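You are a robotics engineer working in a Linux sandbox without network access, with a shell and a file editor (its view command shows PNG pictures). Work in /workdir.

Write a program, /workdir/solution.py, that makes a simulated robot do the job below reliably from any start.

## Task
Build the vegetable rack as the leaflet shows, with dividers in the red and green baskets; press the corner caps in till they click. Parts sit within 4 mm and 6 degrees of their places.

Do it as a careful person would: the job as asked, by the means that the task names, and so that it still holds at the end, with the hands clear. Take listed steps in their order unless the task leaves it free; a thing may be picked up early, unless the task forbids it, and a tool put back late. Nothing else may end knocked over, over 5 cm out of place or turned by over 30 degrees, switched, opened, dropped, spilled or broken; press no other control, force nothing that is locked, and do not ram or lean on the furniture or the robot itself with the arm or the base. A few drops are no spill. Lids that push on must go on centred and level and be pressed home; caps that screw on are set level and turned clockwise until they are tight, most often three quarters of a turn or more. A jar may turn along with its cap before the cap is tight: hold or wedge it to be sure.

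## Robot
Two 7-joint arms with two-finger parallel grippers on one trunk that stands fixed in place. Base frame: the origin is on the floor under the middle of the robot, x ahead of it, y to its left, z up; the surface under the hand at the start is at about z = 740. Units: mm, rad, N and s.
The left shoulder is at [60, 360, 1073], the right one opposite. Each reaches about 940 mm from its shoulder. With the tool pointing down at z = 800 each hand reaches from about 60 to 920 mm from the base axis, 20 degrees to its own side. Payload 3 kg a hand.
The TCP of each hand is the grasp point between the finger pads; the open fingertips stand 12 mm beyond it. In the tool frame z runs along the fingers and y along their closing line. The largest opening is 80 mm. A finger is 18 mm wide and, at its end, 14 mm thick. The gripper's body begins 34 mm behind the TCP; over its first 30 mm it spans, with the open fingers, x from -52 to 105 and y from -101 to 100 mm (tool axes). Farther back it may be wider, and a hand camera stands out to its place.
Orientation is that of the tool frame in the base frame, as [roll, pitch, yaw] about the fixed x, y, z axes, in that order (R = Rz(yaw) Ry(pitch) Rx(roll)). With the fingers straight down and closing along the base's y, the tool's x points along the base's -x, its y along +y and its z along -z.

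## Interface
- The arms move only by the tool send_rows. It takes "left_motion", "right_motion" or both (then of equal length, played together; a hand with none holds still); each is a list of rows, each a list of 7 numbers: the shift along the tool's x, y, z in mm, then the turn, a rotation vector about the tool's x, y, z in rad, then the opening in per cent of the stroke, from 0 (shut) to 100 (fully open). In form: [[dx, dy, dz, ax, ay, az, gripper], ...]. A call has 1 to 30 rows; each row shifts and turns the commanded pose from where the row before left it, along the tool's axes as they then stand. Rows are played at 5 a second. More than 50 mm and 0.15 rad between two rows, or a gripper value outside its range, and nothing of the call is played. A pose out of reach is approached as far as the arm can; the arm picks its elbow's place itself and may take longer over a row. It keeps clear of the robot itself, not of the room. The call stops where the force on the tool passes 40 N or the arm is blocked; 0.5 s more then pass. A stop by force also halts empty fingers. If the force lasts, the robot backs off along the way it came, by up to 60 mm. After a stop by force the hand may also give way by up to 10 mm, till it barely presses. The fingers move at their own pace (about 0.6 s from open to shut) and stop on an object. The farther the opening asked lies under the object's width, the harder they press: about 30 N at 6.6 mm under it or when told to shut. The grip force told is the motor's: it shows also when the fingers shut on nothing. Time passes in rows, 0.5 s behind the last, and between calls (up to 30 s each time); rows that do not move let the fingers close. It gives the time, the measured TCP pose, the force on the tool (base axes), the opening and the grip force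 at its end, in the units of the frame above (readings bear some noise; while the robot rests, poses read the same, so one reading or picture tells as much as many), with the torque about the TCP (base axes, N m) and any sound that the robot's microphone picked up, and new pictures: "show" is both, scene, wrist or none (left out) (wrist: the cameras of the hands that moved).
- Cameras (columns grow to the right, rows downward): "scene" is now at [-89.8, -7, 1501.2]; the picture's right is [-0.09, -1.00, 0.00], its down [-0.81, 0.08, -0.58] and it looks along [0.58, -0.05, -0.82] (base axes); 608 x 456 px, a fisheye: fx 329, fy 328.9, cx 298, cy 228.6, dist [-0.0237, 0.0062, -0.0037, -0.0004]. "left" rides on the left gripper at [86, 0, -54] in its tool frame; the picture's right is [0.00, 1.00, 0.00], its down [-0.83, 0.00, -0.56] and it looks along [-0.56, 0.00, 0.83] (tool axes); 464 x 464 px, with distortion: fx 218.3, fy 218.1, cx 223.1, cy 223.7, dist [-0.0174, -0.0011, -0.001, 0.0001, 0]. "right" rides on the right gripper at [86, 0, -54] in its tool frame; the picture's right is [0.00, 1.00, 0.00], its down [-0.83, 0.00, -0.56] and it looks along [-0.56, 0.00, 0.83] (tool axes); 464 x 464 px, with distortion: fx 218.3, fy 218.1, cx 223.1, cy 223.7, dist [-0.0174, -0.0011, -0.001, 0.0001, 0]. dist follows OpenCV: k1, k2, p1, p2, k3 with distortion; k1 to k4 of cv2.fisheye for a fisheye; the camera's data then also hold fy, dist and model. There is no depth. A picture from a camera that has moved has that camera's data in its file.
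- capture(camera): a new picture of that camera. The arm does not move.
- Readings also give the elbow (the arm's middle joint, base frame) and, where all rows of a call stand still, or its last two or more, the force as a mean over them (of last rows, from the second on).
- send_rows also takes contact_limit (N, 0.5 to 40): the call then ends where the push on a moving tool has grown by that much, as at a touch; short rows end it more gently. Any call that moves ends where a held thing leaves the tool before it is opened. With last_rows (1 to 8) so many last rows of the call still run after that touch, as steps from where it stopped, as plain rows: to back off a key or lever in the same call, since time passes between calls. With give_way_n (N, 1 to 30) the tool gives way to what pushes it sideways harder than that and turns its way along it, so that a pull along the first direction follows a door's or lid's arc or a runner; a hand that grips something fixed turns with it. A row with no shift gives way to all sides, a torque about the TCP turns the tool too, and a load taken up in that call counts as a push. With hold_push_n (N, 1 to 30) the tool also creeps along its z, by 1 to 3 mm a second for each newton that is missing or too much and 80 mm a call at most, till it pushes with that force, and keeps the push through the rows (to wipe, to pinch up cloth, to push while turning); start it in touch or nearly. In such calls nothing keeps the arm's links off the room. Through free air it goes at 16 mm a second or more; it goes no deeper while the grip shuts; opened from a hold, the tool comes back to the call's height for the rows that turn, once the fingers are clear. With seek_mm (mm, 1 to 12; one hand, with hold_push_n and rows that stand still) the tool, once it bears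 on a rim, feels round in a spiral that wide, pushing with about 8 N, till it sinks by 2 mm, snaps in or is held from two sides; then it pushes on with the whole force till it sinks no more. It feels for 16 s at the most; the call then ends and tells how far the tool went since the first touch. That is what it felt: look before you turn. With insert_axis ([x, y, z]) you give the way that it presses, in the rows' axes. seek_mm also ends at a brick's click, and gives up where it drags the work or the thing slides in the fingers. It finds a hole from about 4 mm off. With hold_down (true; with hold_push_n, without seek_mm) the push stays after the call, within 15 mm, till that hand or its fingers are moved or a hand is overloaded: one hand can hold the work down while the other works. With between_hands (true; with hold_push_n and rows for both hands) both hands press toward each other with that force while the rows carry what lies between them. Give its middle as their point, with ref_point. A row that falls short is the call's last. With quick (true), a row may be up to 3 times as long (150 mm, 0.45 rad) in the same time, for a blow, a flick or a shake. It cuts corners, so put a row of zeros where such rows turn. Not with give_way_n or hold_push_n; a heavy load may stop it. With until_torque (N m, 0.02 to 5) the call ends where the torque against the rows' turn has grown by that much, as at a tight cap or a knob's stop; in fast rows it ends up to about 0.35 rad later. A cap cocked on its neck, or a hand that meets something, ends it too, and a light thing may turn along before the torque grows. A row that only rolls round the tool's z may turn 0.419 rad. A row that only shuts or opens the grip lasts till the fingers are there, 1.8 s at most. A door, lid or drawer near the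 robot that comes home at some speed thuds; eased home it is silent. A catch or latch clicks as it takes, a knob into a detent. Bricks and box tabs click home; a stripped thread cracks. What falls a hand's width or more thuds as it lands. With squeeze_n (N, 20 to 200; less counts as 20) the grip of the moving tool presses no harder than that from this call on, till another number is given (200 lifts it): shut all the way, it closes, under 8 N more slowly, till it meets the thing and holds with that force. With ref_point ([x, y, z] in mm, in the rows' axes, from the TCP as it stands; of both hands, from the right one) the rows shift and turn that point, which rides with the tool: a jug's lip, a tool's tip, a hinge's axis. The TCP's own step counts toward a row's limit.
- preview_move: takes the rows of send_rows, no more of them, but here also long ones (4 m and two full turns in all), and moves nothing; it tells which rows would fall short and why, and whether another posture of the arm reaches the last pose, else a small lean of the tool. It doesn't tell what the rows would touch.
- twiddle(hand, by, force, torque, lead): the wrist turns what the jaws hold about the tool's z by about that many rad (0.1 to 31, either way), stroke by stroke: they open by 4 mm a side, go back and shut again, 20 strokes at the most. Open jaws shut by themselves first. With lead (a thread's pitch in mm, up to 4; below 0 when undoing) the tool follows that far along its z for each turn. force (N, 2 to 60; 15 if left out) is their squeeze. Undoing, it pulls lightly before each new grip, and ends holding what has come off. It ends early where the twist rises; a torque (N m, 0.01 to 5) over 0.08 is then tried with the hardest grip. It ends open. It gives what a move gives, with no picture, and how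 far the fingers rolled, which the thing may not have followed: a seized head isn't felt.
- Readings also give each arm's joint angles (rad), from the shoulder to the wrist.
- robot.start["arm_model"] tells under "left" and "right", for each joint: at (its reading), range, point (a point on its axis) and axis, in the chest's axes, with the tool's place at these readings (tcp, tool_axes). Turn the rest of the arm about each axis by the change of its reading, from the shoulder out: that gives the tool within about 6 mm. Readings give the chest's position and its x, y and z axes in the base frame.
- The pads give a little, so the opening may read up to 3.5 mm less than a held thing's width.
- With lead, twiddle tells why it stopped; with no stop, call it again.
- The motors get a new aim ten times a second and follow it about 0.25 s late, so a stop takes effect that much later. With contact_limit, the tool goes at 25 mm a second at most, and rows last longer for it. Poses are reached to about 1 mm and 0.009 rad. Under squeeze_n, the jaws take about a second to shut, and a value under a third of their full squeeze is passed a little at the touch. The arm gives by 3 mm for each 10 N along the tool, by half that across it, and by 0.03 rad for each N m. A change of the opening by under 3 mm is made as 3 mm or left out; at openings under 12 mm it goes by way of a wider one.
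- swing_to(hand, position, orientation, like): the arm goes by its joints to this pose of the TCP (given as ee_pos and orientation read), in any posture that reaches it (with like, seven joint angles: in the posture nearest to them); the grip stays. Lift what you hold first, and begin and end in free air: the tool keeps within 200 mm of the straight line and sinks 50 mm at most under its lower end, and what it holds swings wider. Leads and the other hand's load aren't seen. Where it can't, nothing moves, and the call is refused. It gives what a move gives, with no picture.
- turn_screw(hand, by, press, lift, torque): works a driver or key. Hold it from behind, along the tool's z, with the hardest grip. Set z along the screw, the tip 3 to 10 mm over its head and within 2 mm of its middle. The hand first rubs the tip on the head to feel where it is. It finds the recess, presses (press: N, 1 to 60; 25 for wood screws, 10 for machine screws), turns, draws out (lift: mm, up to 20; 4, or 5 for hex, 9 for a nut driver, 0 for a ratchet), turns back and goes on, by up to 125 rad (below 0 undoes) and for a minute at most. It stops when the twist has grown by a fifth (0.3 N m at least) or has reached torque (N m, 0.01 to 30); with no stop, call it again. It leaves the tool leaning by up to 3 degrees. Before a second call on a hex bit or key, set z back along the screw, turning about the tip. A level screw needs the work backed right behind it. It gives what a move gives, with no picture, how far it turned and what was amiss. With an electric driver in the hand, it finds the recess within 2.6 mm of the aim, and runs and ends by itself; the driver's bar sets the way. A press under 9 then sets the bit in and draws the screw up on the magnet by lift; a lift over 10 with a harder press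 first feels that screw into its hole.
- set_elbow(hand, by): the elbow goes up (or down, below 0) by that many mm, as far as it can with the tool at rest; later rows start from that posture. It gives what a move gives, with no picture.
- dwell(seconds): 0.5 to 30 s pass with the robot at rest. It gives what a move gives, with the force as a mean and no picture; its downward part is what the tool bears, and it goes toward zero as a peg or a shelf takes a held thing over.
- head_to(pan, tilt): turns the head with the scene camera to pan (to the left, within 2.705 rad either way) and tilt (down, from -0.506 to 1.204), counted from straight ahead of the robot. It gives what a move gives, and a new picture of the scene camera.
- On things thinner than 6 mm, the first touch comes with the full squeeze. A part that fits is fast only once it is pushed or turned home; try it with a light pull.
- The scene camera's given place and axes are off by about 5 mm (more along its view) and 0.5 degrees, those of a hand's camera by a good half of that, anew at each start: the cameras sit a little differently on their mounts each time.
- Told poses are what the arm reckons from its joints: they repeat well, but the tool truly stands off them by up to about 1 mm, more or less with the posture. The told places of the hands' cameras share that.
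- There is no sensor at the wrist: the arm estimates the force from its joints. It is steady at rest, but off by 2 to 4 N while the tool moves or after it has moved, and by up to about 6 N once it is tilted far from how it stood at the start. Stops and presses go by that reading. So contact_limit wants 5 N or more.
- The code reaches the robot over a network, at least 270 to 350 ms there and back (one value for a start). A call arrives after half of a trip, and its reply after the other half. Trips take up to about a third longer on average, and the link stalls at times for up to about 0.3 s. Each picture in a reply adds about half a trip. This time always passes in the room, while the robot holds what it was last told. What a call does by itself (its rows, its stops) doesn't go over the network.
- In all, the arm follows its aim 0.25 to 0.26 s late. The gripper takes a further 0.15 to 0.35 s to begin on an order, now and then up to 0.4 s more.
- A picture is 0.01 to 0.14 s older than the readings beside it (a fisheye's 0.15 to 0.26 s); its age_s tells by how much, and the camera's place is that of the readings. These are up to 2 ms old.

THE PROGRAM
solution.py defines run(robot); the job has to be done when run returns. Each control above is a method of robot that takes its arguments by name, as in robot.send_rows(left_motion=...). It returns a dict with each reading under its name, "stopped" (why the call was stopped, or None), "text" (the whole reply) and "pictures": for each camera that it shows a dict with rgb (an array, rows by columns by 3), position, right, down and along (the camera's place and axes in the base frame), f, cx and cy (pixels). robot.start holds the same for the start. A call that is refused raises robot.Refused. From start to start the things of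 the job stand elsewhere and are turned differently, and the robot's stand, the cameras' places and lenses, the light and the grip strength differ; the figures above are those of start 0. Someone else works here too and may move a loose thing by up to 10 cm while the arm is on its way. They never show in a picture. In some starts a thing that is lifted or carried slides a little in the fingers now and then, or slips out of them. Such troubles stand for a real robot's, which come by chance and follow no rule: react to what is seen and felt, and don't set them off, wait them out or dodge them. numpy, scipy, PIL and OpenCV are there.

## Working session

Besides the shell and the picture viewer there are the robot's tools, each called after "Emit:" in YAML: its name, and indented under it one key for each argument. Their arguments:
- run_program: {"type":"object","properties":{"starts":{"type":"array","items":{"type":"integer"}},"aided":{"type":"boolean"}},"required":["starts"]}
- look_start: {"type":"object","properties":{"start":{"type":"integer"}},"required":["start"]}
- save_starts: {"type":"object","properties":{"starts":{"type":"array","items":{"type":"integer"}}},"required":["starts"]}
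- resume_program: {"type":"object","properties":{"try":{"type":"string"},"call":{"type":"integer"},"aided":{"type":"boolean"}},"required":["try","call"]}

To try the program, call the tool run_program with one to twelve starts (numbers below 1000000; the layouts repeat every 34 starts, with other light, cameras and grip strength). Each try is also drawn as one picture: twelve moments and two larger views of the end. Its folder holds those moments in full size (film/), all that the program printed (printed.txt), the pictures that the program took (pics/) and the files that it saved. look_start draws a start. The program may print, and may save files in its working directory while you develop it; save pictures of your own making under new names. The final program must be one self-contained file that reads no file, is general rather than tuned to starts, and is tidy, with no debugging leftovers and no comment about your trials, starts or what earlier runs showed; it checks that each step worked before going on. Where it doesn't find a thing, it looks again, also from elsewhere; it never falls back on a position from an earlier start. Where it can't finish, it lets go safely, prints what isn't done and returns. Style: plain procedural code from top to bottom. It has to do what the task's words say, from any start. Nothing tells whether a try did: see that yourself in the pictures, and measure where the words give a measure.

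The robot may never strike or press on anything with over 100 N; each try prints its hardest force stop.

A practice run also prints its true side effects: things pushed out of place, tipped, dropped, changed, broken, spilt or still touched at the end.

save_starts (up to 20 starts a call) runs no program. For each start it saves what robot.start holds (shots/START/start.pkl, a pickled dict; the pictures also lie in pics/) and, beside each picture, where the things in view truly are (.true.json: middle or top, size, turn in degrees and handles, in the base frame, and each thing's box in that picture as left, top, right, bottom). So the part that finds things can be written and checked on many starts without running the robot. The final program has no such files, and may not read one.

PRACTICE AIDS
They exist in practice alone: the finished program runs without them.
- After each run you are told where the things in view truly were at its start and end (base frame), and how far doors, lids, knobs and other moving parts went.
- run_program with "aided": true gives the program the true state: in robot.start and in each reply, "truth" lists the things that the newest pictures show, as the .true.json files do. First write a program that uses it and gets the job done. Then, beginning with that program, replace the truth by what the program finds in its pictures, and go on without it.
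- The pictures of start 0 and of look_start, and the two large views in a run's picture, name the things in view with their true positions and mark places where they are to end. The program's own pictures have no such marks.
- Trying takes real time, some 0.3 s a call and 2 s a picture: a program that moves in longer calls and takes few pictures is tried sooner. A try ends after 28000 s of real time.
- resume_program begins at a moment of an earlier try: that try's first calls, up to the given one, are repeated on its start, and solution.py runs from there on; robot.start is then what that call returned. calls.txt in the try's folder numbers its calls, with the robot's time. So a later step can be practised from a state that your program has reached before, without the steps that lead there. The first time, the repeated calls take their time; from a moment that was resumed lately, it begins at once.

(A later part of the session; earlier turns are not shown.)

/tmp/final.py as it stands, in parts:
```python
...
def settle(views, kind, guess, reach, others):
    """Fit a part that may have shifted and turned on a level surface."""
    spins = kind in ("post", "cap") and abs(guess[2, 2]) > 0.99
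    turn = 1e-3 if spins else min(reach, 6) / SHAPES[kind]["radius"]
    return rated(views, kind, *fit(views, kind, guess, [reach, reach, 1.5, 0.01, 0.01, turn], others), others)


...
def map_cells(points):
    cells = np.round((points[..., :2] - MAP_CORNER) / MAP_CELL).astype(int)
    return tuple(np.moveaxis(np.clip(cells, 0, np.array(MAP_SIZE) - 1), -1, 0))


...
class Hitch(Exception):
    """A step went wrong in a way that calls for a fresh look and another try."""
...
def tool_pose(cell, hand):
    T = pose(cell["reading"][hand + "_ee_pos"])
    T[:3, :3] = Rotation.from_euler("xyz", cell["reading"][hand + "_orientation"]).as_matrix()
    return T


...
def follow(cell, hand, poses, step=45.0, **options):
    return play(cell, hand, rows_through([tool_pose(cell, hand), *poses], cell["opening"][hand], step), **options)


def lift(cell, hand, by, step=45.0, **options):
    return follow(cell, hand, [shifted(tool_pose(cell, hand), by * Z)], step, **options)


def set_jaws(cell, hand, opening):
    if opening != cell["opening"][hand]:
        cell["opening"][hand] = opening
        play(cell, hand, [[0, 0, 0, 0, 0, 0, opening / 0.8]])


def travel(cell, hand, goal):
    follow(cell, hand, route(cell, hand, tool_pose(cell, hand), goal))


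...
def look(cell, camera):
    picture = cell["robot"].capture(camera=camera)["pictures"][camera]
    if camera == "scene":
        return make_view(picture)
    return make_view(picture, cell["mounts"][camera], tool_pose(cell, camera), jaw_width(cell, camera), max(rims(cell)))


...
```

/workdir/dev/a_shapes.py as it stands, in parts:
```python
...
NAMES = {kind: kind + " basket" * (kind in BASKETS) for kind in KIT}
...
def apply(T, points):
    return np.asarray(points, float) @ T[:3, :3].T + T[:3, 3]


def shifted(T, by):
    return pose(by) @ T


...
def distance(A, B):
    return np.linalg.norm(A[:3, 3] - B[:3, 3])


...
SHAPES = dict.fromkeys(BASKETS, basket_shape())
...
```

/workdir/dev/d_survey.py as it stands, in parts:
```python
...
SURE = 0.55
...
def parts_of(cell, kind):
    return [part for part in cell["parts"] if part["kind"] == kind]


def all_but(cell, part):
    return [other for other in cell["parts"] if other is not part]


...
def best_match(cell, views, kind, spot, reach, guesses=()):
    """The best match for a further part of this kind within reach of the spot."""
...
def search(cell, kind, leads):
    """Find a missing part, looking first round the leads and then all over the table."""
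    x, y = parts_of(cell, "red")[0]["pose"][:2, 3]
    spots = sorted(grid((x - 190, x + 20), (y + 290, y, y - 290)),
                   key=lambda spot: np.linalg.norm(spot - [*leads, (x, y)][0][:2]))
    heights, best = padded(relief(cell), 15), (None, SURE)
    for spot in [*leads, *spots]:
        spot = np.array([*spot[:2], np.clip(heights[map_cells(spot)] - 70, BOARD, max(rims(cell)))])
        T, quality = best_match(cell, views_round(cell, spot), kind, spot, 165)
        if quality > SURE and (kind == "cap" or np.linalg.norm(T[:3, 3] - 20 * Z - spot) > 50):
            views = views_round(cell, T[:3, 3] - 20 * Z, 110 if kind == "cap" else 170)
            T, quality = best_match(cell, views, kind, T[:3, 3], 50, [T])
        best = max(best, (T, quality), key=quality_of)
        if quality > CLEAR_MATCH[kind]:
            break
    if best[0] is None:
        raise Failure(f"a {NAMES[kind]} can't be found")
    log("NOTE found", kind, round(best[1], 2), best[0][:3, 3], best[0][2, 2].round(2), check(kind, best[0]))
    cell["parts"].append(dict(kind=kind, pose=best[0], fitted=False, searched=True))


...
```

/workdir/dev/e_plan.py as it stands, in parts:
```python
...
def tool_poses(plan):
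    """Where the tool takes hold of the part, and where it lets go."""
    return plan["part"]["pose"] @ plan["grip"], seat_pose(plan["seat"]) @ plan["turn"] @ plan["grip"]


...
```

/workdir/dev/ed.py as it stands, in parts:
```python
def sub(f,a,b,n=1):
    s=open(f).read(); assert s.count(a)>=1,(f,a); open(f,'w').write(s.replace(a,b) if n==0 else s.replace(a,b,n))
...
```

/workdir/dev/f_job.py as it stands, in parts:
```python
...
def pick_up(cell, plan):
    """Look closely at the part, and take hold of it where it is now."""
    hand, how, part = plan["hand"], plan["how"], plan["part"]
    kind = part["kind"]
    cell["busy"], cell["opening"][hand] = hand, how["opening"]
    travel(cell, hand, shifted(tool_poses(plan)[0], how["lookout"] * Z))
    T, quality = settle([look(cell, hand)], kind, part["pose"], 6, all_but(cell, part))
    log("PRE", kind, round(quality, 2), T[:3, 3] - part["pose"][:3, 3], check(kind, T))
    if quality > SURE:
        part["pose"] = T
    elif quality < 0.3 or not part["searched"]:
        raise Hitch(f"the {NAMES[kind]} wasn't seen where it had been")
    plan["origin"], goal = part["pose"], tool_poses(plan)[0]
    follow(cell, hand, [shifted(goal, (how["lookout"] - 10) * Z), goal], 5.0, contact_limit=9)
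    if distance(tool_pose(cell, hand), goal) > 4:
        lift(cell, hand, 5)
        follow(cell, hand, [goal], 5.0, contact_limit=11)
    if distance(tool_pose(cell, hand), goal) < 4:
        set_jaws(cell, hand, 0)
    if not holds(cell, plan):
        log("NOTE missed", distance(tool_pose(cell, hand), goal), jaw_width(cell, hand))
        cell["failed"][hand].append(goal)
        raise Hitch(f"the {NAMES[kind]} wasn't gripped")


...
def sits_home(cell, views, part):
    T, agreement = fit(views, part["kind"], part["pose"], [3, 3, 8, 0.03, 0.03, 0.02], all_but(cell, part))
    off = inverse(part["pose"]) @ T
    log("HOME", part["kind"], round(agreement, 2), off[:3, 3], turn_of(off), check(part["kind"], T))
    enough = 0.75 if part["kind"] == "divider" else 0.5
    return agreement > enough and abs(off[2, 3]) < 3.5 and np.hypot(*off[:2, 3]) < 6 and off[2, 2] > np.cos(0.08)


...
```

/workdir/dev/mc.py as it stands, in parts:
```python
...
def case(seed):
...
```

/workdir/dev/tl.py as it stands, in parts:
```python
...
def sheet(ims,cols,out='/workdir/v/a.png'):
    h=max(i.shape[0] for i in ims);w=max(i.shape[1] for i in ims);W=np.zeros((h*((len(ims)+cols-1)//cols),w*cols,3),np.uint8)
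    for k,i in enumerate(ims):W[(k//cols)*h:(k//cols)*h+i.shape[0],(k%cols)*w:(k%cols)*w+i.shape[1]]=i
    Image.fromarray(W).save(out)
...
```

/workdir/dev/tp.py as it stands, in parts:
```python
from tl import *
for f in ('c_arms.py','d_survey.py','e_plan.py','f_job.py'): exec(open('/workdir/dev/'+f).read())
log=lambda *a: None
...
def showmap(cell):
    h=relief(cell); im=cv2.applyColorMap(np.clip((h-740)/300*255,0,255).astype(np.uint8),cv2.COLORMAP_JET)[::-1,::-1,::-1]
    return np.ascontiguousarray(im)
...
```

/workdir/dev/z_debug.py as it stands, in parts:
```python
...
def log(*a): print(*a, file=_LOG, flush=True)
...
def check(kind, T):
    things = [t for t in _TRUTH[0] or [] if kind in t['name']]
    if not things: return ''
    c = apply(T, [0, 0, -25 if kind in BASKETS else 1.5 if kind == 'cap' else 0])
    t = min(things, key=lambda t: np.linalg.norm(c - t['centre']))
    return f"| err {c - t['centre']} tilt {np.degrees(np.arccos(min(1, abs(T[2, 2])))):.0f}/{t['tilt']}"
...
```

```bash
cd /workdir/dev; cat t34.py; sed -n 1,25p ../runs/040_start335/log.txt | grep -v "^[0-9]* [lr] " | cut -c1-150; grep FIND ../runs/040_start335/log.txt | grep -v "post\|divi" | cut -c1-100; python3 t34.py 3 040_start335:92:1 040_start335:92:2 040_start335:92:3 040_start335:106:1 040_start335:106:2 040_start335:106:3
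```

```text
from tp import *
import sys
ims=[]
for a in sys.argv[2:]:
    run,line,*k=a.split(':'); run='/workdir/runs/'+run; R=records(run); L=open(run+'/log.txt').read().split('\n')
    ns=[int(l.split()[0]) for l in L[:int(line)] if ' capture ' in l]
    for j in (k or ['1']):
        r=[r for r in R if r['n']==ns[-int(j)]][0]; ims.append(np.array(Image.open(r['file']+'.png').convert('RGB')))
sheet(ims,int(sys.argv[1]))
3 head_to 
5 capture left taken
CAL left 0.9 [620.31 -79.48 807.08]
7 capture left taken
CAL left 0.94 [620.79 -78.63 807.15]
9 capture left taken
CAL left 0.93 [620.54 -80.96 806.9 ]
11 capture left taken
13 capture left taken
15 capture left taken
18 capture right taken
CAL right 0.87 [616.47 -78.2  811.41]
20 capture right taken
CAL right 0.93 [617.09 -78.83 811.2 ]
FIND green 0.71 [ 671.26 -337.49  801.39] 1.0 True
FIND green 0.66 [ 671.44 -337.75  801.11] 1.0 False
FIND cap 0.8 [465.91  28.62 763.95] 1.0 True
FIND cap 0.76 [ 394.37 -393.59  763.92] 1.0 True
FIND cap 0.7 [ 355.4  -266.71  752.11] 1.0 True
FIND cap 0.63 [474.9  193.26 763.91] 1.0 True
FIND cap 0.21 [ 259.82 -312.85  751.01] 0.47 False
```

```bash
cd /workdir/dev; cat b_vision.py
```

```text
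# ---------------------------------------------------------------- pictures

# For each kind: the step that counts as a clear outline, and weights on log red, green, blue and 1.
# The least of these sums sets the kind off from its surroundings.
CONTRAST = dict(red=(0.3, [(1, -1, 0, 0)]), yellow=(0.2, [(-1.4, 2, -0.6, 0)]), green=(0.25, [(-1, 1, 0, 0)]),
                divider=(0.4, [(-1, 0, 1, 0)]), wood=(0.3, [(1, 0, -1, 0)]),
                post=(0.22, [(-0.5, 0, 1, 0), (1, -0.5, 0, 0.1), (1, 0, -0.5, 0.2)]),
                cap=(0.26, [(-1, 0, 0.7, 0), (0.7, -1, 0, 0.15), (0.7, 0, -1, 0.3)]))


def make_view(picture, mount=np.eye(4), tool=None, width=0.0, top=RED_RIM):
    """A picture with its camera's pose, the pixels that the hand hides, and how high the rack stands."""
    camera = np.eye(4)
    axes = np.column_stack([picture["right"], picture["down"], picture["along"]])
    camera[:3, :3] = Rotation.from_matrix(axes).as_matrix()
    camera[:3, 3] = picture["position"]
    rgb = picture["rgb"].astype(np.float32)
    if tool is not None:
        hand_grey = np.median(rgb[-35:-8, 100:-100], axis=(0, 1)) + 10
        rgb *= np.clip(hand_grey.mean() / hand_grey, 0.87, 1.15)
    view = dict(rgb=rgb, log=np.log(rgb + 10), glare=picture["rgb"][..., :2].min(-1) > 243,
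                camera=camera @ mount, tool=tool, top=top, layers={},
                f=np.array([picture["f"], picture["fy"]]), centre=np.array([picture["cx"], picture["cy"]]),
                dist=np.array(picture["dist"], float), fisheye=picture["model"] == "fisheye")
    clear = np.zeros(rgb.shape[:2], np.uint8)
    clear[3:-3, 3:-3] = 1
    if tool is not None:
        for solid in finger_boxes(width):
            corners = project(view, apply(tool, grid(*solid.T)))
            cv2.fillConvexPoly(clear, cv2.convexHull(np.round(corners).astype(np.int32)), 0)
        clear[int(project(view, apply(tool, [17, 0, -34]))[1]):] = 0
    view["clear"] = cv2.erode(clear, np.ones((5, 5), np.uint8)).astype(np.float32)
    return view


def project(view, points):
    x, y, z = np.moveaxis(apply(inverse(view["camera"]), points), -1, 0)
    k = view["dist"]
    if view["fisheye"]:
        r = np.hypot(x, y) + 1e-9
        angle = np.arctan2(r, z)
        scale = angle * np.polyval([k[3], k[2], k[1], k[0], 1], angle ** 2) / r
        u, v = x * scale, y * scale
    else:
        z = np.maximum(z, 0.4 * np.hypot(x, y) + 1e-6)
        x, y = x / z, y / z
        r2 = x * x + y * y
        scale = np.polyval([k[4], k[1], k[0], 1], r2)
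        u = x * scale + 2 * k[2] * x * y + k[3] * (r2 + 2 * x * x)
        v = y * scale + 2 * k[3] * x * y + k[2] * (r2 + 2 * y * y)
    return np.stack([u, v], axis=-1) * view["f"] + view["centre"]


def sample(image, pixels):
    """The image's values at these pixels, zero outside it."""
    flat = pixels.reshape(-1, 2).astype(np.float32)
    padded = np.resize(flat, (len(flat) // 1000 + 1, 1000, 2))
    values = cv2.remap(image, padded, None, cv2.INTER_LINEAR)
    return values.reshape(-1, *image.shape[2:])[:len(flat)].reshape(pixels.shape[:-1] + image.shape[2:])


def layers(view, kind):
    """For one kind: its contrast channel, the pixels that have its colour, and those that may be its body."""
    if kind not in view["layers"]:
        smooth = cv2.GaussianBlur(view["rgb"], (0, 0), 0.7)
        hue, sat, value = np.moveaxis(cv2.cvtColor(smooth / 255, cv2.COLOR_RGB2HSV), -1, 0)
        wood = (hue > 16) & (hue < 42) & (sat > 0.2) & (value > 0.15)
        wood_hue, wood_value = (np.median(hue[wood]), np.median(value[wood])) if wood.sum() > 500 else (30, 0.5)
        red, green, blue = np.moveaxis(np.log(smooth + 10), -1, 0)
        grey = (abs(green - (red + blue) / 2) < 0.13) & (abs(red - blue) < 0.28)
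        mask = dict(red=((hue < 13) | (hue > 340)) & (sat > 0.3),
                    yellow=(hue > wood_hue + 7) & (hue < 75) & (sat > 0.3) | view["glare"],
                    green=(hue > 85) & (hue < 160) & (sat > 0.27),
                    divider=(hue > 195) & (hue < 255) & (sat > 0.2),
                    post=grey & (value > 0.6 * wood_value), wood=wood,
                    cap=grey & (value < 1.1 * wood_value) | (value < 0.45 * wood_value) & (sat < 0.6))[kind]
        step, weights = CONTRAST[kind]
        channel = cv2.transform(view["log"], np.float32(weights) / step).reshape(*mask.shape, -1).min(-1)
        body = mask = mask.astype(np.float32)
        if kind in BASKETS:
            body = cv2.morphologyEx(mask, cv2.MORPH_CLOSE, np.ones((7, 7)))
        elif kind in ("post", "cap"):
            far, near = (view["f"][0] / max(view["camera"][2, 3] - level, 90) for level in (RED_RIM, view["top"]))
            blurred = cv2.GaussianBlur(channel, (0, 0), 1.6 * far)
            body = mask * (cv2.morphologyEx(blurred, cv2.MORPH_TOPHAT, np.ones((int(40 * near),) * 2)) > 0.55)
        view["layers"] = {kind: (channel, mask, body)}
    return view["layers"][kind]


# ---------------------------------------------------------------- matching shapes to pictures

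def contours(view, kind, poses, chosen):
    """Of the chosen edge samples, those that show at each pose: pose number, sample, point, normal."""
    shape = SHAPES[kind]
    points, first, second = shape["points"][chosen], shape["first"][chosen], shape["second"][chosen]
    eyes = np.einsum("kji,kj->ki", poses[:, :3, :3], view["camera"][:3, 3] - poses[:, :3, 3])
    a = (points * first).sum(1) - eyes @ first.T
    b = (points * second).sum(1) - eyes @ second.T
    k, i = np.nonzero(a * b < 0)
    normals = unit(first[i] * abs(b[k, i])[:, None] + second[i] * abs(a[k, i])[:, None])
    turns, origins = poses[k, :3, :3], poses[k, :3, 3]
    points, normals = np.einsum("kij,kj->ki", turns, points[i]) + origins, np.einsum("kij,kj->ki", turns, normals)
    bare = (kind not in HOLDERS) | (origins[:, 2] < HOLDER_TOP) | (points[:, 2] > HOLDER_TOP)
    return k[bare], chosen[i[bare]], points[bare], normals[bare]


def hidden(view, points, kind, T, grow, behind=0.0):
    """Which points a part at T hides from the camera; with behind, also those that it stands behind."""
    local = inverse(T)
    start = apply(local, points)[:, None]
    way = apply(local, view["camera"][:3, 3]) - start + 1e-9
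    boxes = SHAPES[kind]["boxes"]
    a, b = (boxes[:, 0] - grow - start) / way, (boxes[:, 1] + grow - start) / way
    enter, leave = np.minimum(a, b).max(-1), np.maximum(a, b).min(-1)
    return ((enter < leave) & (leave > -behind) & (enter < 1)).any(1)


def unhidden(view, points, others):
    """Which points lie in the picture and are hidden neither by the hand nor by the other parts."""
    shown = sample(view["clear"], project(view, points)) > 0.99
    if len(others) and shown.any():
        eye = view["camera"][:3, 3]
        middles = np.array([other["pose"][:3, 3] for other in others]) - eye
        radii = np.array([SHAPES[other["kind"]]["radius"] for other in others]) + 3
        close = (middles ** 2).sum(1)[:, None] - (middles @ unit(points - eye).T) ** 2 < radii[:, None] ** 2
        for n in np.flatnonzero((close & shown).any(1)):
            test = close[n] & shown
            shown[test] = ~hidden(view, points[test], others[n]["kind"], others[n]["pose"], 3.0)
    return shown


def colour_step(view, kind, inner, outer):
    """How much each pair of pixels looks like the inside and the outside of this kind of part."""
    channel, mask, _ = layers(view, kind)
    step = np.clip(sample(channel, inner) - sample(channel, outer), -0.5, 1)
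    return np.minimum(step, step * sample(mask, inner))


def any_step(view, kind, inner, outer):
    return np.tanh(np.linalg.norm(sample(view["log"], inner) - sample(view["log"], outer), axis=-1) / 0.3)


def shape_scores(views, kind, poses, evidence, slack, others=(), stride=1):
    """For each pose, the share of its edges that the views bear out to within slack (mm)."""
    chosen = np.flatnonzero(SHAPES[kind]["outline"] | (evidence is any_step))[::stride]
    total, seen, drawn = np.zeros((3, len(poses)))
    for view, first in itertools.product(views, range(0, len(poses), 400)):
        k, _, points, normals = contours(view, kind, poses[first:first + 400], chosen)
        inner, outer = project(view, points - slack * normals), project(view, points + slack * normals)
        shown = unhidden(view, points, others) & (sample(view["clear"], outer) > 0.5)
        total += np.bincount(k + first, shown * evidence(view, kind, inner, outer), len(poses))
        seen += np.bincount(k + first, shown, len(poses))
        drawn += np.bincount(k + first, None, len(poses))
    return total / np.maximum(seen, drawn / len(views) * min(0.45 * len(views) - 0.15, 1.2) + 1)


def edge_offsets(view, kind, T, window, others):
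    """The shape's visible edge samples, how many pixels off the picture's edges lie, and their clarity."""
    shape = SHAPES[kind]
    _, i, points, normals = contours(view, kind, T[None], np.arange(len(shape["points"])))
    shown = unhidden(view, points, others) & ~hidden(view, points + 0.3 * normals, kind, T, 0.0)
    shown &= ~(shape["outline"][i] & hidden(view, points + normals, kind, T, 0.0, 1.0))
    i, points, normals = i[shown], points[shown], normals[shown]
    gain = np.minimum(view["f"][0] / np.linalg.norm(points - view["camera"][:3, 3], axis=1), 1.5)
    steps = span(window + 0.75, 0.25)
    pixels = project(view, points[:, None] + normals[:, None] * (steps / gain[:, None])[..., None])
    colour, channel = sample(view["rgb"], pixels), sample(layers(view, kind)[0], pixels)
    strength = np.linalg.norm(colour[:, 6:] - colour[:, :-6], axis=2) / (colour.mean((1, 2))[:, None] + 40)
    reversed_outline = shape["outline"][i, None] & (channel[:, 6:] - channel[:, :-6] > 0.1)
    strength[reversed_outline] *= 0.3
    steps = steps[3:-3]
    peak = np.zeros_like(strength)
    peak[:, 1:-1] = strength[:, 1:-1] * (strength[:, 1:-1] >= np.maximum(strength[:, 2:], strength[:, :-2]))
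    best = (peak * np.exp(-0.5 * (steps / window) ** 2)).argmax(1)
    near = np.maximum(strength - 0.7 * peak[np.arange(len(best)), best][:, None], 0) \
        * (abs(steps - steps[best][:, None]) <= 1)
    offsets = (near * steps).sum(1) / (near.sum(1) + 1e-9)
    clarity = np.clip(peak[np.arange(len(best)), best] / 0.08 - 0.6, 0, 1)
    return points, normals * gain[:, None], gain * shape["outline"][i], offsets, clarity


def varied(T, moves, axes):
    """T shifted along and turned about the given axes by each of the moves."""
    poses = np.tile(T, (len(moves), 1, 1))
    poses[:, :3, :3] = Rotation.from_rotvec(moves[:, 3:] @ axes.T).as_matrix() @ T[:3, :3]
    poses[:, :3, 3] += moves[:, :3] @ axes.T
    return poses


def refine(views, kind, T, freedom, others, axes):
    """Fit the pose to the pictures' edges. Returns it and the share of edge samples that agree.

    A seventh unknown lets the whole outline swell a little, as blur and glare make it do.
    """
    stiffness, gone = np.append(freedom, 0.3) ** -2.0, np.zeros(7)
    for window in (3, 2.5, 2, 1.5, 1.5):
        points, normals, swell, offsets, clarity = (
            np.concatenate(column) for column in zip(*[edge_offsets(v, kind, T, window, others) for v in views]))
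        rows = np.column_stack([normals @ axes, np.cross(points - T[:3, 3], normals) @ axes, swell])
        step = np.zeros(7)
        for scale in (window, window / 2, window / 3):
            weights = clarity / (1 + ((offsets - rows @ step) / scale) ** 2) ** 2 / (0.5 + window / 2) ** 2
            step = np.linalg.solve((rows.T * weights) @ rows + np.diag(stiffness),
                                   (rows.T * weights) @ offsets - gone * stiffness)
        T = varied(T, step[None, :6], axes)[0]
        gone[:6] += step[:6]
    return T, (clarity * np.exp(-((offsets - rows @ step) / 1.2) ** 2)).sum() / max(len(offsets), 40)


def fit(views, kind, guess, freedom, others=(), axes=np.eye(3)):
    """The best pose near the guess, and its quality. Freedom: how far off it may be along and about the axes."""
    freedom = np.array(freedom, float)
    lever = np.repeat([1, SHAPES[kind]["radius"]], 3)
    cloud = apply(guess, SHAPES[kind]["cloud"][::5])
    views = sorted(views, key=lambda view: -unhidden(view, cloud, others).sum())[:4]

    def merit(result):
        move = np.array([result[0][:3, 3] - guess[:3, 3], turn_of(result[0] @ inverse(guess))]) @ axes
        return result[1] - 0.03 * np.log1p(np.sum((4 * move.ravel() / freedom) ** 2))

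    best = refine(views, kind, guess, freedom / 4, others, axes)
    for evidence, step, slack in ((colour_step, 2.5, 2.0), (any_step, 1.5, 1.0)):
        moves = grid(*[span(reach, step) if reach > 2.5 else [0] for reach in freedom * lever])
        poses = varied(best[0], moves / lever, axes)
        stride = 3 if len(poses) > 3000 or kind in BASKETS else 1
        scores = shape_scores(views, kind, poses, evidence, slack, others, stride)
        for _ in range(min(4, len(poses))):
            top = scores.argmax()
            best = max(best, refine(views, kind, poses[top], freedom / 4, others, axes), key=merit)
            scores[abs(moves - moves[top]).max(1) < 3] = -1
    return best


def calibrate(views, fits):
    """From one basket's apparent pose in several views: the camera's true mount, and the basket's pose."""
    corners = grid((-100, 100), (-60, 60), (-BASKET_HEIGHT, 0))
    level = pose([*fits[0][:2, 3], RED_RIM], heading(fits[0]) * Z)
    doubt = np.array([3, 3, 3, 0.006, 0.006, 0.006, 10, 10, 0.1, 0.0003, 0.0003, 0.1])

    def misfit(change):
        mount, basket = pose(*change[:6].reshape(2, 3)), level @ pose(*change[6:].reshape(2, 3))
        errors = [project(dict(view, camera=view["camera"] @ mount), apply(basket, corners))
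                  - project(view, apply(T, corners)) for view, T in zip(views, fits)]
        return np.append(errors, change / doubt)

    change = least_squares(misfit, np.zeros(12), x_scale=doubt).x
    return pose(*change[:6].reshape(2, 3)), level @ pose(*change[6:].reshape(2, 3))


# ---------------------------------------------------------------- finding parts

def turned_round(T, period, step):
    return [pose(turn=yaw * Z) @ T for yaw in np.arange(0, period - 1e-6, step)]


SPINS = turned_round(np.eye(4), 2 * np.pi, np.pi / 12)
HALF_TURNS = turned_round(np.eye(4), 2 * np.pi, np.pi)

# The ways in which each kind can rest on a level surface, and points well inside its body.
RESTS = dict.fromkeys(BASKETS, [turned_round(pose(BASKET_HEIGHT * Z), np.pi, np.pi / 60)])
RESTS["red"] = [turned_round(pose((RED_RIM - BOARD) * Z), np.pi, np.pi / 60)]
RESTS["post"] = [[pose(48 * Z)], turned_round(pose(11 * Z, np.pi / 2 * Y), np.pi, np.pi / 30)]
RESTS["divider"] = [turned_round(pose(28 * Z), np.pi, np.pi / 60),
                    turned_round(pose(2 * Z, np.pi / 2 * X), np.pi, np.pi / 60)]
RESTS["cap"] = [[pose(12 * Z)], turned_round(pose(11 * Z, 1.08 * Y), 2 * np.pi, np.pi / 8),
                turned_round(pose(12.5 * Z, np.pi / 2 * Y), 2 * np.pi, np.pi / 8), [pose(15 * Z, np.pi * Y)]]
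PROBES = dict.fromkeys(BASKETS, grid((-90, 90), (-45, 45), [-25]))
PROBES.update(post=grid([0], [0], (-20, 36)), divider=grid((-50, 50), [0], [15]), cap=grid([0], [0], [9]))


def quality_of(match):
    return match[1]


def on_colour(views, kind, points):
    """Which points have the kind's colour in a good share of the views that take them in, and not just in one."""
    votes, seen = np.zeros((2, len(points)))
    for view in views:
        pixels = project(view, points)
        shown = sample(view["clear"], pixels) > 0.99
        seen += shown
        votes += shown * (sample(layers(view, kind)[2], pixels) > 0.5)
    return votes >= np.maximum(0.4 * seen, min(len(views), 2))


def detect(views, kind, area, levels, others, count):
    """The best matches for this kind resting in the area (x0, x1, y0, y1), as (pose, quality)."""
    step = 5.0 if kind in BASKETS else 3.0
    spots = grid(np.arange(*area[:2], step), np.arange(*area[2:], step), levels)
    poses = [np.empty((0, 4, 4))]
    for rests in RESTS[kind]:
        coloured = spots[on_colour(views, kind, spots + rests[0][:3, 3])]
        for rest in rests:
            kept = coloured
            for probe in apply(rest, PROBES[kind]):
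                kept = kept[on_colour(views, kind, kept + probe)]
            poses.append(varied(rest, np.hstack([kept, 0 * kept]), np.eye(3)))
    poses = np.concatenate(poses)
    scores = shape_scores(views, kind, poses, colour_step, 0.7 * step, others, 3)
    found = []
    while len(poses) and scores.max() > 0.2 and len(found) < count + 2:
        near = np.linalg.norm(poses[:, :3, 3] - poses[scores.argmax(), :3, 3], axis=1) < 24
        ranked = np.flatnonzero(near)[np.argsort(-scores[near])]
        rivals = ranked[np.sort(np.unique(poses[ranked, 2, 2:].round(1), axis=0, return_index=True)[1])[:3]]
        choices = [settle(views, kind, poses[n], step, others) for n in rivals if scores[n] > 0.7 * scores.max()]
        if kind in BASKETS:
            T, quality = polish(views, kind, poses[rivals[0]], others)
            choices.append((T, quality - 0.05))
        found.append(max(choices, key=quality_of))
        scores[near] = 0
    return sorted(found, key=quality_of, reverse=True)[:count]


def rated(views, kind, T, agreement, others):
    """The pose with a quality that counts both its edges and its colour."""
    weights = (0.62, 0.3) if kind in BASKETS else (0.5, 0.5)
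    return T, np.dot(weights, [agreement, shape_scores(views, kind, T[None], colour_step, 2.0, others)[0]])


def settle(views, kind, guess, reach, others):
    """Fit a part that may have shifted and turned on a level surface."""
    spins = kind in ("post", "cap") and abs(guess[2, 2]) > 0.99
    turn = 1e-3 if spins else min(reach, 6) / SHAPES[kind]["radius"]
    return rated(views, kind, *fit(views, kind, guess, [reach, reach, 1.5, 0.01, 0.01, turn], others), others)


def polish(views, kind, T, others):
    """Fit all six freedoms from a rough guess, in ever finer steps."""
    lever = np.repeat([1, SHAPES[kind]["radius"] / 1.5], 3)
    chance = np.random.default_rng(0)
    for slack in (5, 4, 4, 3, 3, 2, 2):
        moves = chance.normal(size=(250, 6)) * np.linspace(0, slack, 250)[:, None]
        poses = varied(T, moves / lever, np.eye(3))
        T = poses[shape_scores(views, kind, poses, colour_step, slack, others, 3).argmax()]
    for _ in range(2):
        T, agreement = refine(views, kind, T, 2 / lever, others, np.eye(3))
    return rated(views, kind, T, agreement, others)


def blanked(view, parts):
    """The view with these parts blanked out."""
    clear = view["clear"].copy()
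    for part in parts:
        pixels = project(view, apply(part["pose"], SHAPES[part["kind"]]["cloud"]))
        outline = cv2.convexHull(np.round(pixels).astype(np.int32))
        cv2.fillConvexPoly(clear, outline, 0)
        cv2.polylines(clear, [outline], True, 0, 4)
    return dict(view, clear=clear)


def detect_tumbled(views, kind, area, top, others, guesses):
    """The best matches for this kind lying any way up in the area, no higher than top, or near the guesses."""
    spots = grid(np.arange(*area[:2], 5.0), np.arange(*area[2:], 5.0), np.arange(TABLE, top, 5.0))
    spots = spots[on_colour(views, kind, spots)]
    if len(spots):
        chance, count = np.random.default_rng(0), 300000
        spots, turns = chance.choice(spots, count), Rotation.from_quat(chance.normal(size=(count, 4)))
        kept = np.arange(count)
        for probe in PROBES[kind]:
            kept = kept[on_colour(views, kind, spots[kept] + turns.apply(probe)[kept])]
        poses = varied(np.eye(4), np.hstack([spots, turns.as_rotvec()])[kept], np.eye(3))
        corners = np.vstack([grid(*solid.T) for solid in SHAPES[kind]["boxes"][:3]])
        poses = poses[poses[:, 2, 3] + (poses[:, 2, :3] @ corners.T).min(1) > TABLE - 5][:15000]
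        scores = shape_scores(views, kind, poses, colour_step, 5.0, others, 3)
        guesses = [*guesses, *poses[np.argsort(-scores)[:10]]]
    matches = []
    for T, quality in (polish(views, kind, guess, others) for guess in guesses):
        in_sight = max(unhidden(view, apply(T, SHAPES[kind]["cloud"]), others).mean() for view in views)
        matches.append((T, quality - 0.05 - max(0.7 - in_sight, 0)))
    return matches
```

View /workdir/v/a.png

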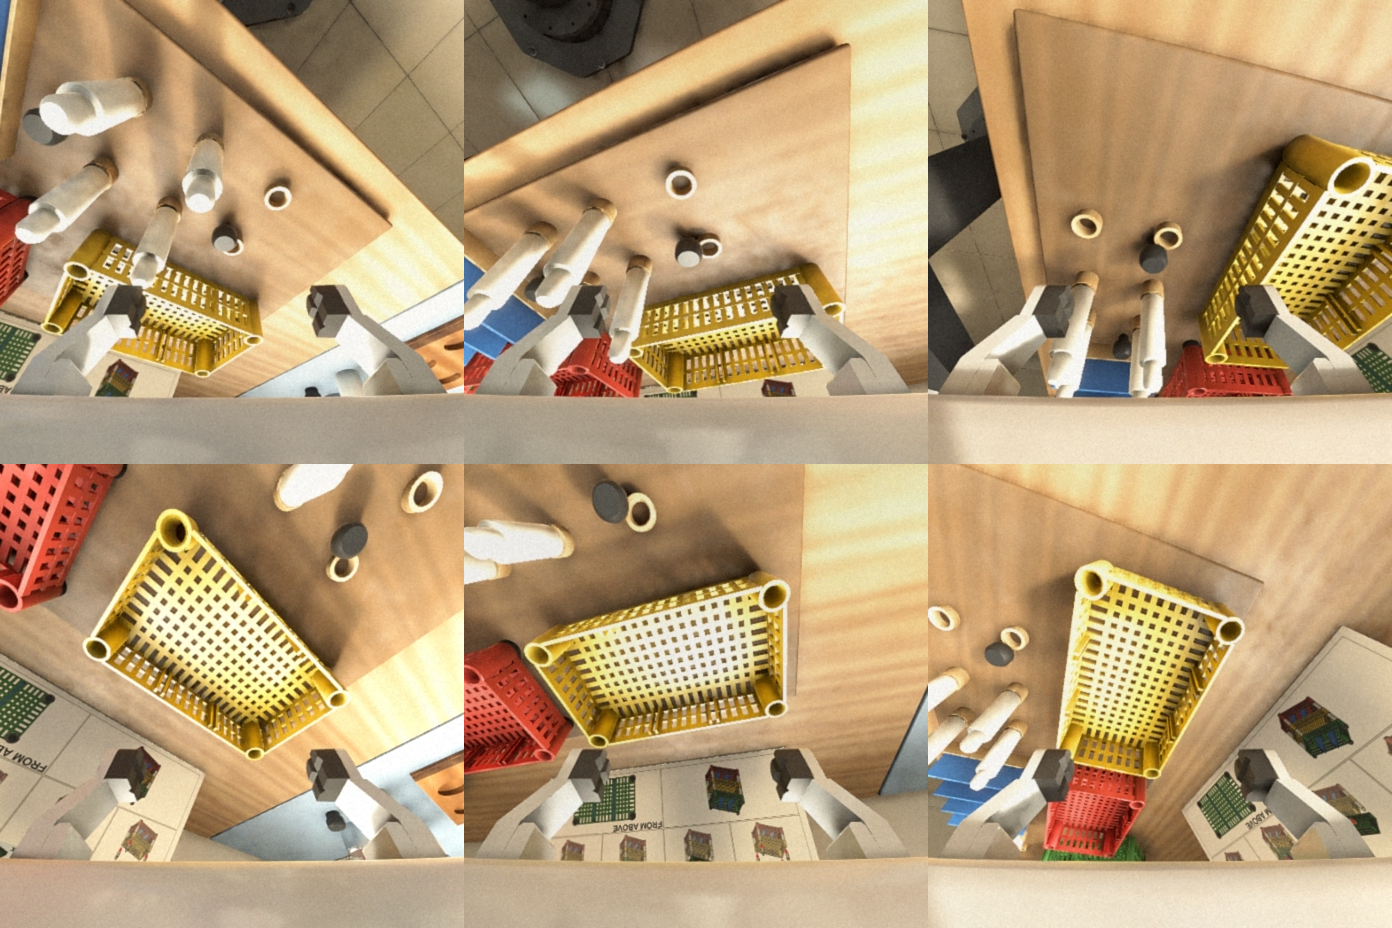

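```bash
cd /workdir/dev; f(){ sed -n $2p ../runs/$1/log.txt | sed 's/  */ /g; s/ q \[[^]]*\]//' | cut -c1-${3:-260}; }; f 040_start317 178,188; echo; f 040_start322 333,340 330; echo; f 040_start272 329,349 150 | grep -v "^[0-9]* capture"; sed -n 350,700p ../runs/040_start272/log.txt | grep -n "HITCH\|PRE cap\|HOME div\|found" | cut -c1-140
```

```text
PLAN yellow left 3.9 [569.69 293.85 802.42] [569.53 19.37 920. ] [-1.46 -0. 0. -1.04 0. 0. ] [ -0. -66.2 -24. ]
123 r 25 t 320.7 [331.0, -671.1, 1150.7] [3.138, 0.005, 2.649] F [-1.2, -1.2, -0.4] w 44.2
126 l 19 t 326.0 [634.9, 293.8, 878.8] [-3.136, -0.002, 1.567] F [-0.5, -0.2, -0.8] w 32.2
127 capture left taken
PRE yellow 0.88 [ 0.13 0.44 -0.52] | err [-0.16 -0.75 -0.1 ] tilt 0/0
128 l 21 9 t 330.9 [637.0, 294.2, 811.6] [3.138, 0.0, 1.571] F [0.0, 0.1, 0.5] w 32.2 stopped in row 16 (left hand): the force on the tool changed by as much as was asked; the commanded pose now lies on the row's line, as far along as the tool go
129 l 1 t 331.9 [637.0, 294.0, 815.8] [3.136, 0.0, 1.571] F [-0.6, -0.2, -0.5] w 32.2
130 l 8 11 t 333.3 [637.0, 293.9, 811.7] [3.136, 0.0, 1.571] F [-0.4, 0.0, 0.4] w 32.2 stops so far: 1, the hardest at 40 N stopped in row 3 (left hand): the force on the tool passed its limit at 40 N (the readings are from after the stop); the commanded pose 
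HITCH the left arm stopped: stopped in row 3 (left hand): the force on the tool passed its limit at 40 N (the readings are from after the stop); the commanded pose is now the measured one
131 l 2 t 334.5 [636.5, 294.3, 861.4] [3.136, 0.0, 1.571] F [0.6, -0.4, -0.7] w 32.2 stops so far: 1, the hardest at 40 N
132 l 11 t 337.6 [570.7, 64.3, 992.0] [3.142, -0.002, 1.557] F [-0.1, 0.4, -0.8] w 79.6 stops so far: 1, the hardest at 40 N

246 l 25 t 612.7 [237.1, -175.8, 789.5] [-3.14, 0.07, 3.087] F [0.5, 0.7, 1.2] w 36.8
247 capture left taken
PRE cap 0.72 [ 0.57 -0.03 0.02] | err [ -9.22 -495.84 -0.57] tilt 90/0
248 l 8 9 t 615.7 [236.5, -173.5, 754.6] [-3.14, 0.07, 3.039] F [0.4, 1.0, 0.7] w 36.8
249 l 1 t 617.1 [236.6, -173.3, 754.6] [-3.14, 0.07, 3.039] F [0.2, 1.1, 0.7] w 23.8
250 l 28 t 622.5 [367.4, -136.9, 953.0] [2.365, -0.466, 2.237] F [2.7, -0.2, -1.3] w 23.6 left hand out of reach, approached as far as the arm can: row 17 (row 17: the arm would meet the other arm; short by 15.0 mm and 0.087 rad)
HITCH the left arm stopped: out of reach
251 l 15 t 626.5 [236.7, -173.3, 812.2] [3.14, 0.068, 3.033] F [1.4, -0.2, 0.5] w 23.6

HOME divider 0.83 [ 0.12 -1.35 -3.23] [-0. -0. 0.] | err [ 0.35 -1.21 -3.23] tilt 0/0
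PLAN divider right 6.2 [350.84 -4.9 779.78] [ 521.58 -45.25 1012. ] [ 0.88 0. 0. 0.6 0. -0. ] [0. 0. 7.]
242 r 21 t 600.0 [350.7, -4.8, 851.4] [-3.138, 0.004, 3.138] F [0.8, -0.7, 0.7] w 23.8
PRE divider 0.94 [-0.01 -0.21 -0.05] | err [ 0.83 -0.11 -0.27] tilt 0/0
244 r 14 9 t 604.4 [350.8, -4.7, 786.6] [3.14, -0.003, -3.135] F [0.3, -0.5, 0.0] w 23.8
245 r 1 t 605.8 [350.7, -4.8, 786.7] [3.14, -0.003, -3.136] F [0.3, -0.4, 0.1] w 3.4
246 r 18 t 610.3 [522.7, -45.4, 1110.9] [3.142, 0.0, 3.138] F [-0.5, -1.0, 1.1] w 3.4
HELD divider 0.93 [ 0.12 -0.08 0.07] [ 0. -0. -0.] | err [ 0.58 0.52 -0.17] tilt 0/0
RACK green 0.82 [-0.03 -0.02 0.07] 0.0 | err [0.36 0.41 0.08] tilt 0/0
248 r 3 t 612.9 [521.2, -45.2, 1077.3] [3.142, 0.0, 3.138] F [-0.1, -0.3, 0.9] w 3.4
249 r 17 8 t 617.1 [521.7, -45.3, 1018.6] [-3.141, -0.002, 3.129] F [0.9, -0.4, 1.0] w 3.4 stopped in row 17 (right hand): the force on the tool chang
DOWN divider False True -0.5
250 r 1 t 618.5 [521.7, -45.3, 1018.5] [-3.141, -0.002, 3.129] F [0.8, -0.4, 0.5] w 24.5
251 r 2 t 619.8 [521.0, -45.4, 1068.7] [-3.141, -0.002, 3.129] F [-0.2, -0.5, -2.6] w 24.5
252 r 13 t 623.2 [522.0, -45.5, 1086.8] [3.136, -0.002, -1.567] F [0.9, 0.1, -1.2] w 79.6
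HOME divider 0.83 [-0.54 -1.15 -3.53] [ 0. 0. -0.] | err [ 0.01 -1.42 -3.52] tilt 0/0
254 r 16 t 628.1 [479.8, -28.1, 1161.9] [3.138, 0.004, 2.732] F [-0.3, -0.3, -0.6] w 79.6
5:HOME divider 0.75 [-0.24 -0.37 -0.54] [ 0.  0. -0.] | err [ 0.31 -0.65 -0.53] tilt 0/0
6:HITCH the divider doesn't sit in its place
81:NOTE found divider 0.67 [ 522.46  -49.83 1011.93] 1.0 | err [ 1.46 -4.83 -0.07] tilt 0/0
99:HOME divider 0.85 [-0.56 -1.48 -3.14] [-0.  0. -0.] | err [ 0.87 -1.39 -3.13] tilt 0/0
104:PRE cap 0.69 [-0.36 -0.32 -0.07] | err [ 0.65 -0.25  0.47] tilt 0/0
123:PRE cap 0.84 [-0.25 -0.44 -0.02] | err [ -18.99 -463.48  -11.76] tilt 0/0
145:PRE cap 0.11 [ 0.95 -0.09 -0.01] | err [-58.72 -29.31   2.56] tilt 0/61
146:HITCH the cap wasn't seen where it had been
170:NOTE found cap 0.84 [335.75 308.79 762.95] 0.47 | err [0.94 0.37 0.66] tilt 62/61
174:PRE cap 0.87 [ 0.23 -0.34  0.  ] | err [1.16 0.06 0.66] tilt 62/61
194:PRE cap 0.84 [ 0.66  0.66 -0.03] | err [-155.29 -464.02 -266.62] tilt 0/0
```

```bash
cd /workdir/dev; cat ed.py; python3 - <<'P'
from ed import *
sub('f_job.py','''    travel(cell, hand, shifted(tool_poses(plan)[0], how["lookout"] * Z))
    T, quality = settle([look(cell, hand)], kind, part["pose"], 6, all_but(cell, part))
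    log("PRE", kind, round(quality, 2), T[:3, 3] - part["pose"][:3, 3], check(kind, T))
    if quality > SURE:
        part["pose"] = T
    elif quality < 0.3 or not part["searched"]:
        raise Hitch(f"the {NAMES[kind]} wasn't seen where it had been")
    plan["origin"], goal = part["pose"], tool_poses(plan)[0]
    follow(cell, hand, [shifted(goal, (how["lookout"] - 10) * Z), goal], 5.0, contact_limit=9)
    if distance(tool_pose(cell, hand), goal) > 4:
        lift(cell, hand, 5)
        follow(cell, hand, [goal], 5.0, contact_limit=11)
    if distance(tool_pose(cell, hand), goal) < 4:
        set_jaws(cell, hand, 0)
''','''    travel(cell, hand, shifted(tool_poses(plan)[0], how["lookout"] * Z))
    for force in (9, 11):
        T, quality = settle([look(cell, hand)], kind, part["pose"], 6, all_but(cell, part))
        log("PRE", kind, round(quality, 2), T[:3, 3] - part["pose"][:3, 3], check(kind, T))
        if quality > SURE:
            part["pose"] = T
        elif quality < 0.3 or not part["searched"]:
            raise Hitch(f"the {NAMES[kind]} wasn't seen where it had been")
        plan["origin"], goal = part["pose"], tool_poses(plan)[0]
        follow(cell, hand, [shifted(goal, (how["lookout"] - 10) * Z), goal], 5.0, contact_limit=force)
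        if distance(tool_pose(cell, hand), goal) < 4:
            set_jaws(cell, hand, 0)
            break
        log("NOTE touched", distance(tool_pose(cell, hand), goal))
        follow(cell, hand, [shifted(goal, how["lookout"] * Z)])
''')
sub('f_job.py','''abs(off[2, 3]) < 3.5 and''','''-5.5 < off[2, 3] < 3.5 and''')
sub('d_survey.py','''            T, quality = best_match(cell, views, kind, T[:3, 3], 50, [T])
''','''            closer = best_match(cell, views, kind, T[:3, 3], 50, [T])
            T, quality = max(closer, (T, (quality + closer[1]) / 2), key=quality_of)
''')
P
grep -c "NOTE missed" ../runs/0[234]*/log.txt | grep -v ":0" | wc -l; grep -h -A1 "^[0-9]* [lr] [0-9]* 9 .*as much" ../runs/03[89]*/log.txt ../runs/04*/log.txt | grep -c "as much"
```

```text
def sub(f,a,b,n=1):
    s=open(f).read(); assert s.count(a)>=1,(f,a); open(f,'w').write(s.replace(a,b) if n==0 else s.replace(a,b,n))
def between(f,a,b,new):
    s=open(f).read(); i=s.index(a); j=s.index(b,i) if b else len(s); open(f,'w').write(s[:i]+new+s[j:])
7
13
```

```bash
cd /workdir/dev; cat > t65.py <<'P'
import sys; sys.argv=[sys.argv[0]]+sys.argv[1:]
from mc import *
ims=[]
for seed in map(int,sys.argv[2:]):
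    run,cell,part,seats,step,n=case(seed); im=showmap(cell); r=parts_of(cell,'red')[0]['pose'][:3,3]
    i,j=map_cells(apply(part['pose'],SHAPES[kind]['cloud'])); im[599-i,799-j]=255
    ci,cj=map_cells(part['pose'][:3,3]); ci=599-ci; cj=799-cj
    c=cv2.resize(im[ci-75:ci+75,cj-75:cj+75],None,fx=2,fy=2,interpolation=cv2.INTER_NEAREST); cv2.putText(c,f'{seed} s{step} n{n}',(5,20),0,.6,(255,255,255),2); ims.append(c)
sheet(ims,5)
P
python3 t65.py post 10 17 23 28 31 42; (python3 mc.py post 10 17 23 > /tmp/m1.txt & python3 mc.py post 28 31 42 > /tmp/m2.txt; wait); cat /tmp/m1.txt /tmp/m2.txt
```

```text
10 FAIL L26 step 3 1 [-90. 142.] 42 sweep40 opseat8 sweep80 sweep60 sweep30 sweep80 sweep80 sweep80 sweep80 sweep50 opseat8 226s
17 FAIL L25 step 3 0 [ -92. -142.] 150 opseat7 sweep20 sweep20 opseat5 opseat7 128s
23 FAIL L1 step 3 1 [ -65. -130.] 168 opseat7 opseat7 84s
28 FAIL L22 step 3 0 [-117. -114.] 174 opseat7 opseat8 sweep20 opseat8 82s
31 FAIL L18 step 3 1 [-205. -117.] 36 opseat8 opseat6 39s
42 FAIL L3 step 3 2 [-154. -167.] 138 opseat5 20s
```

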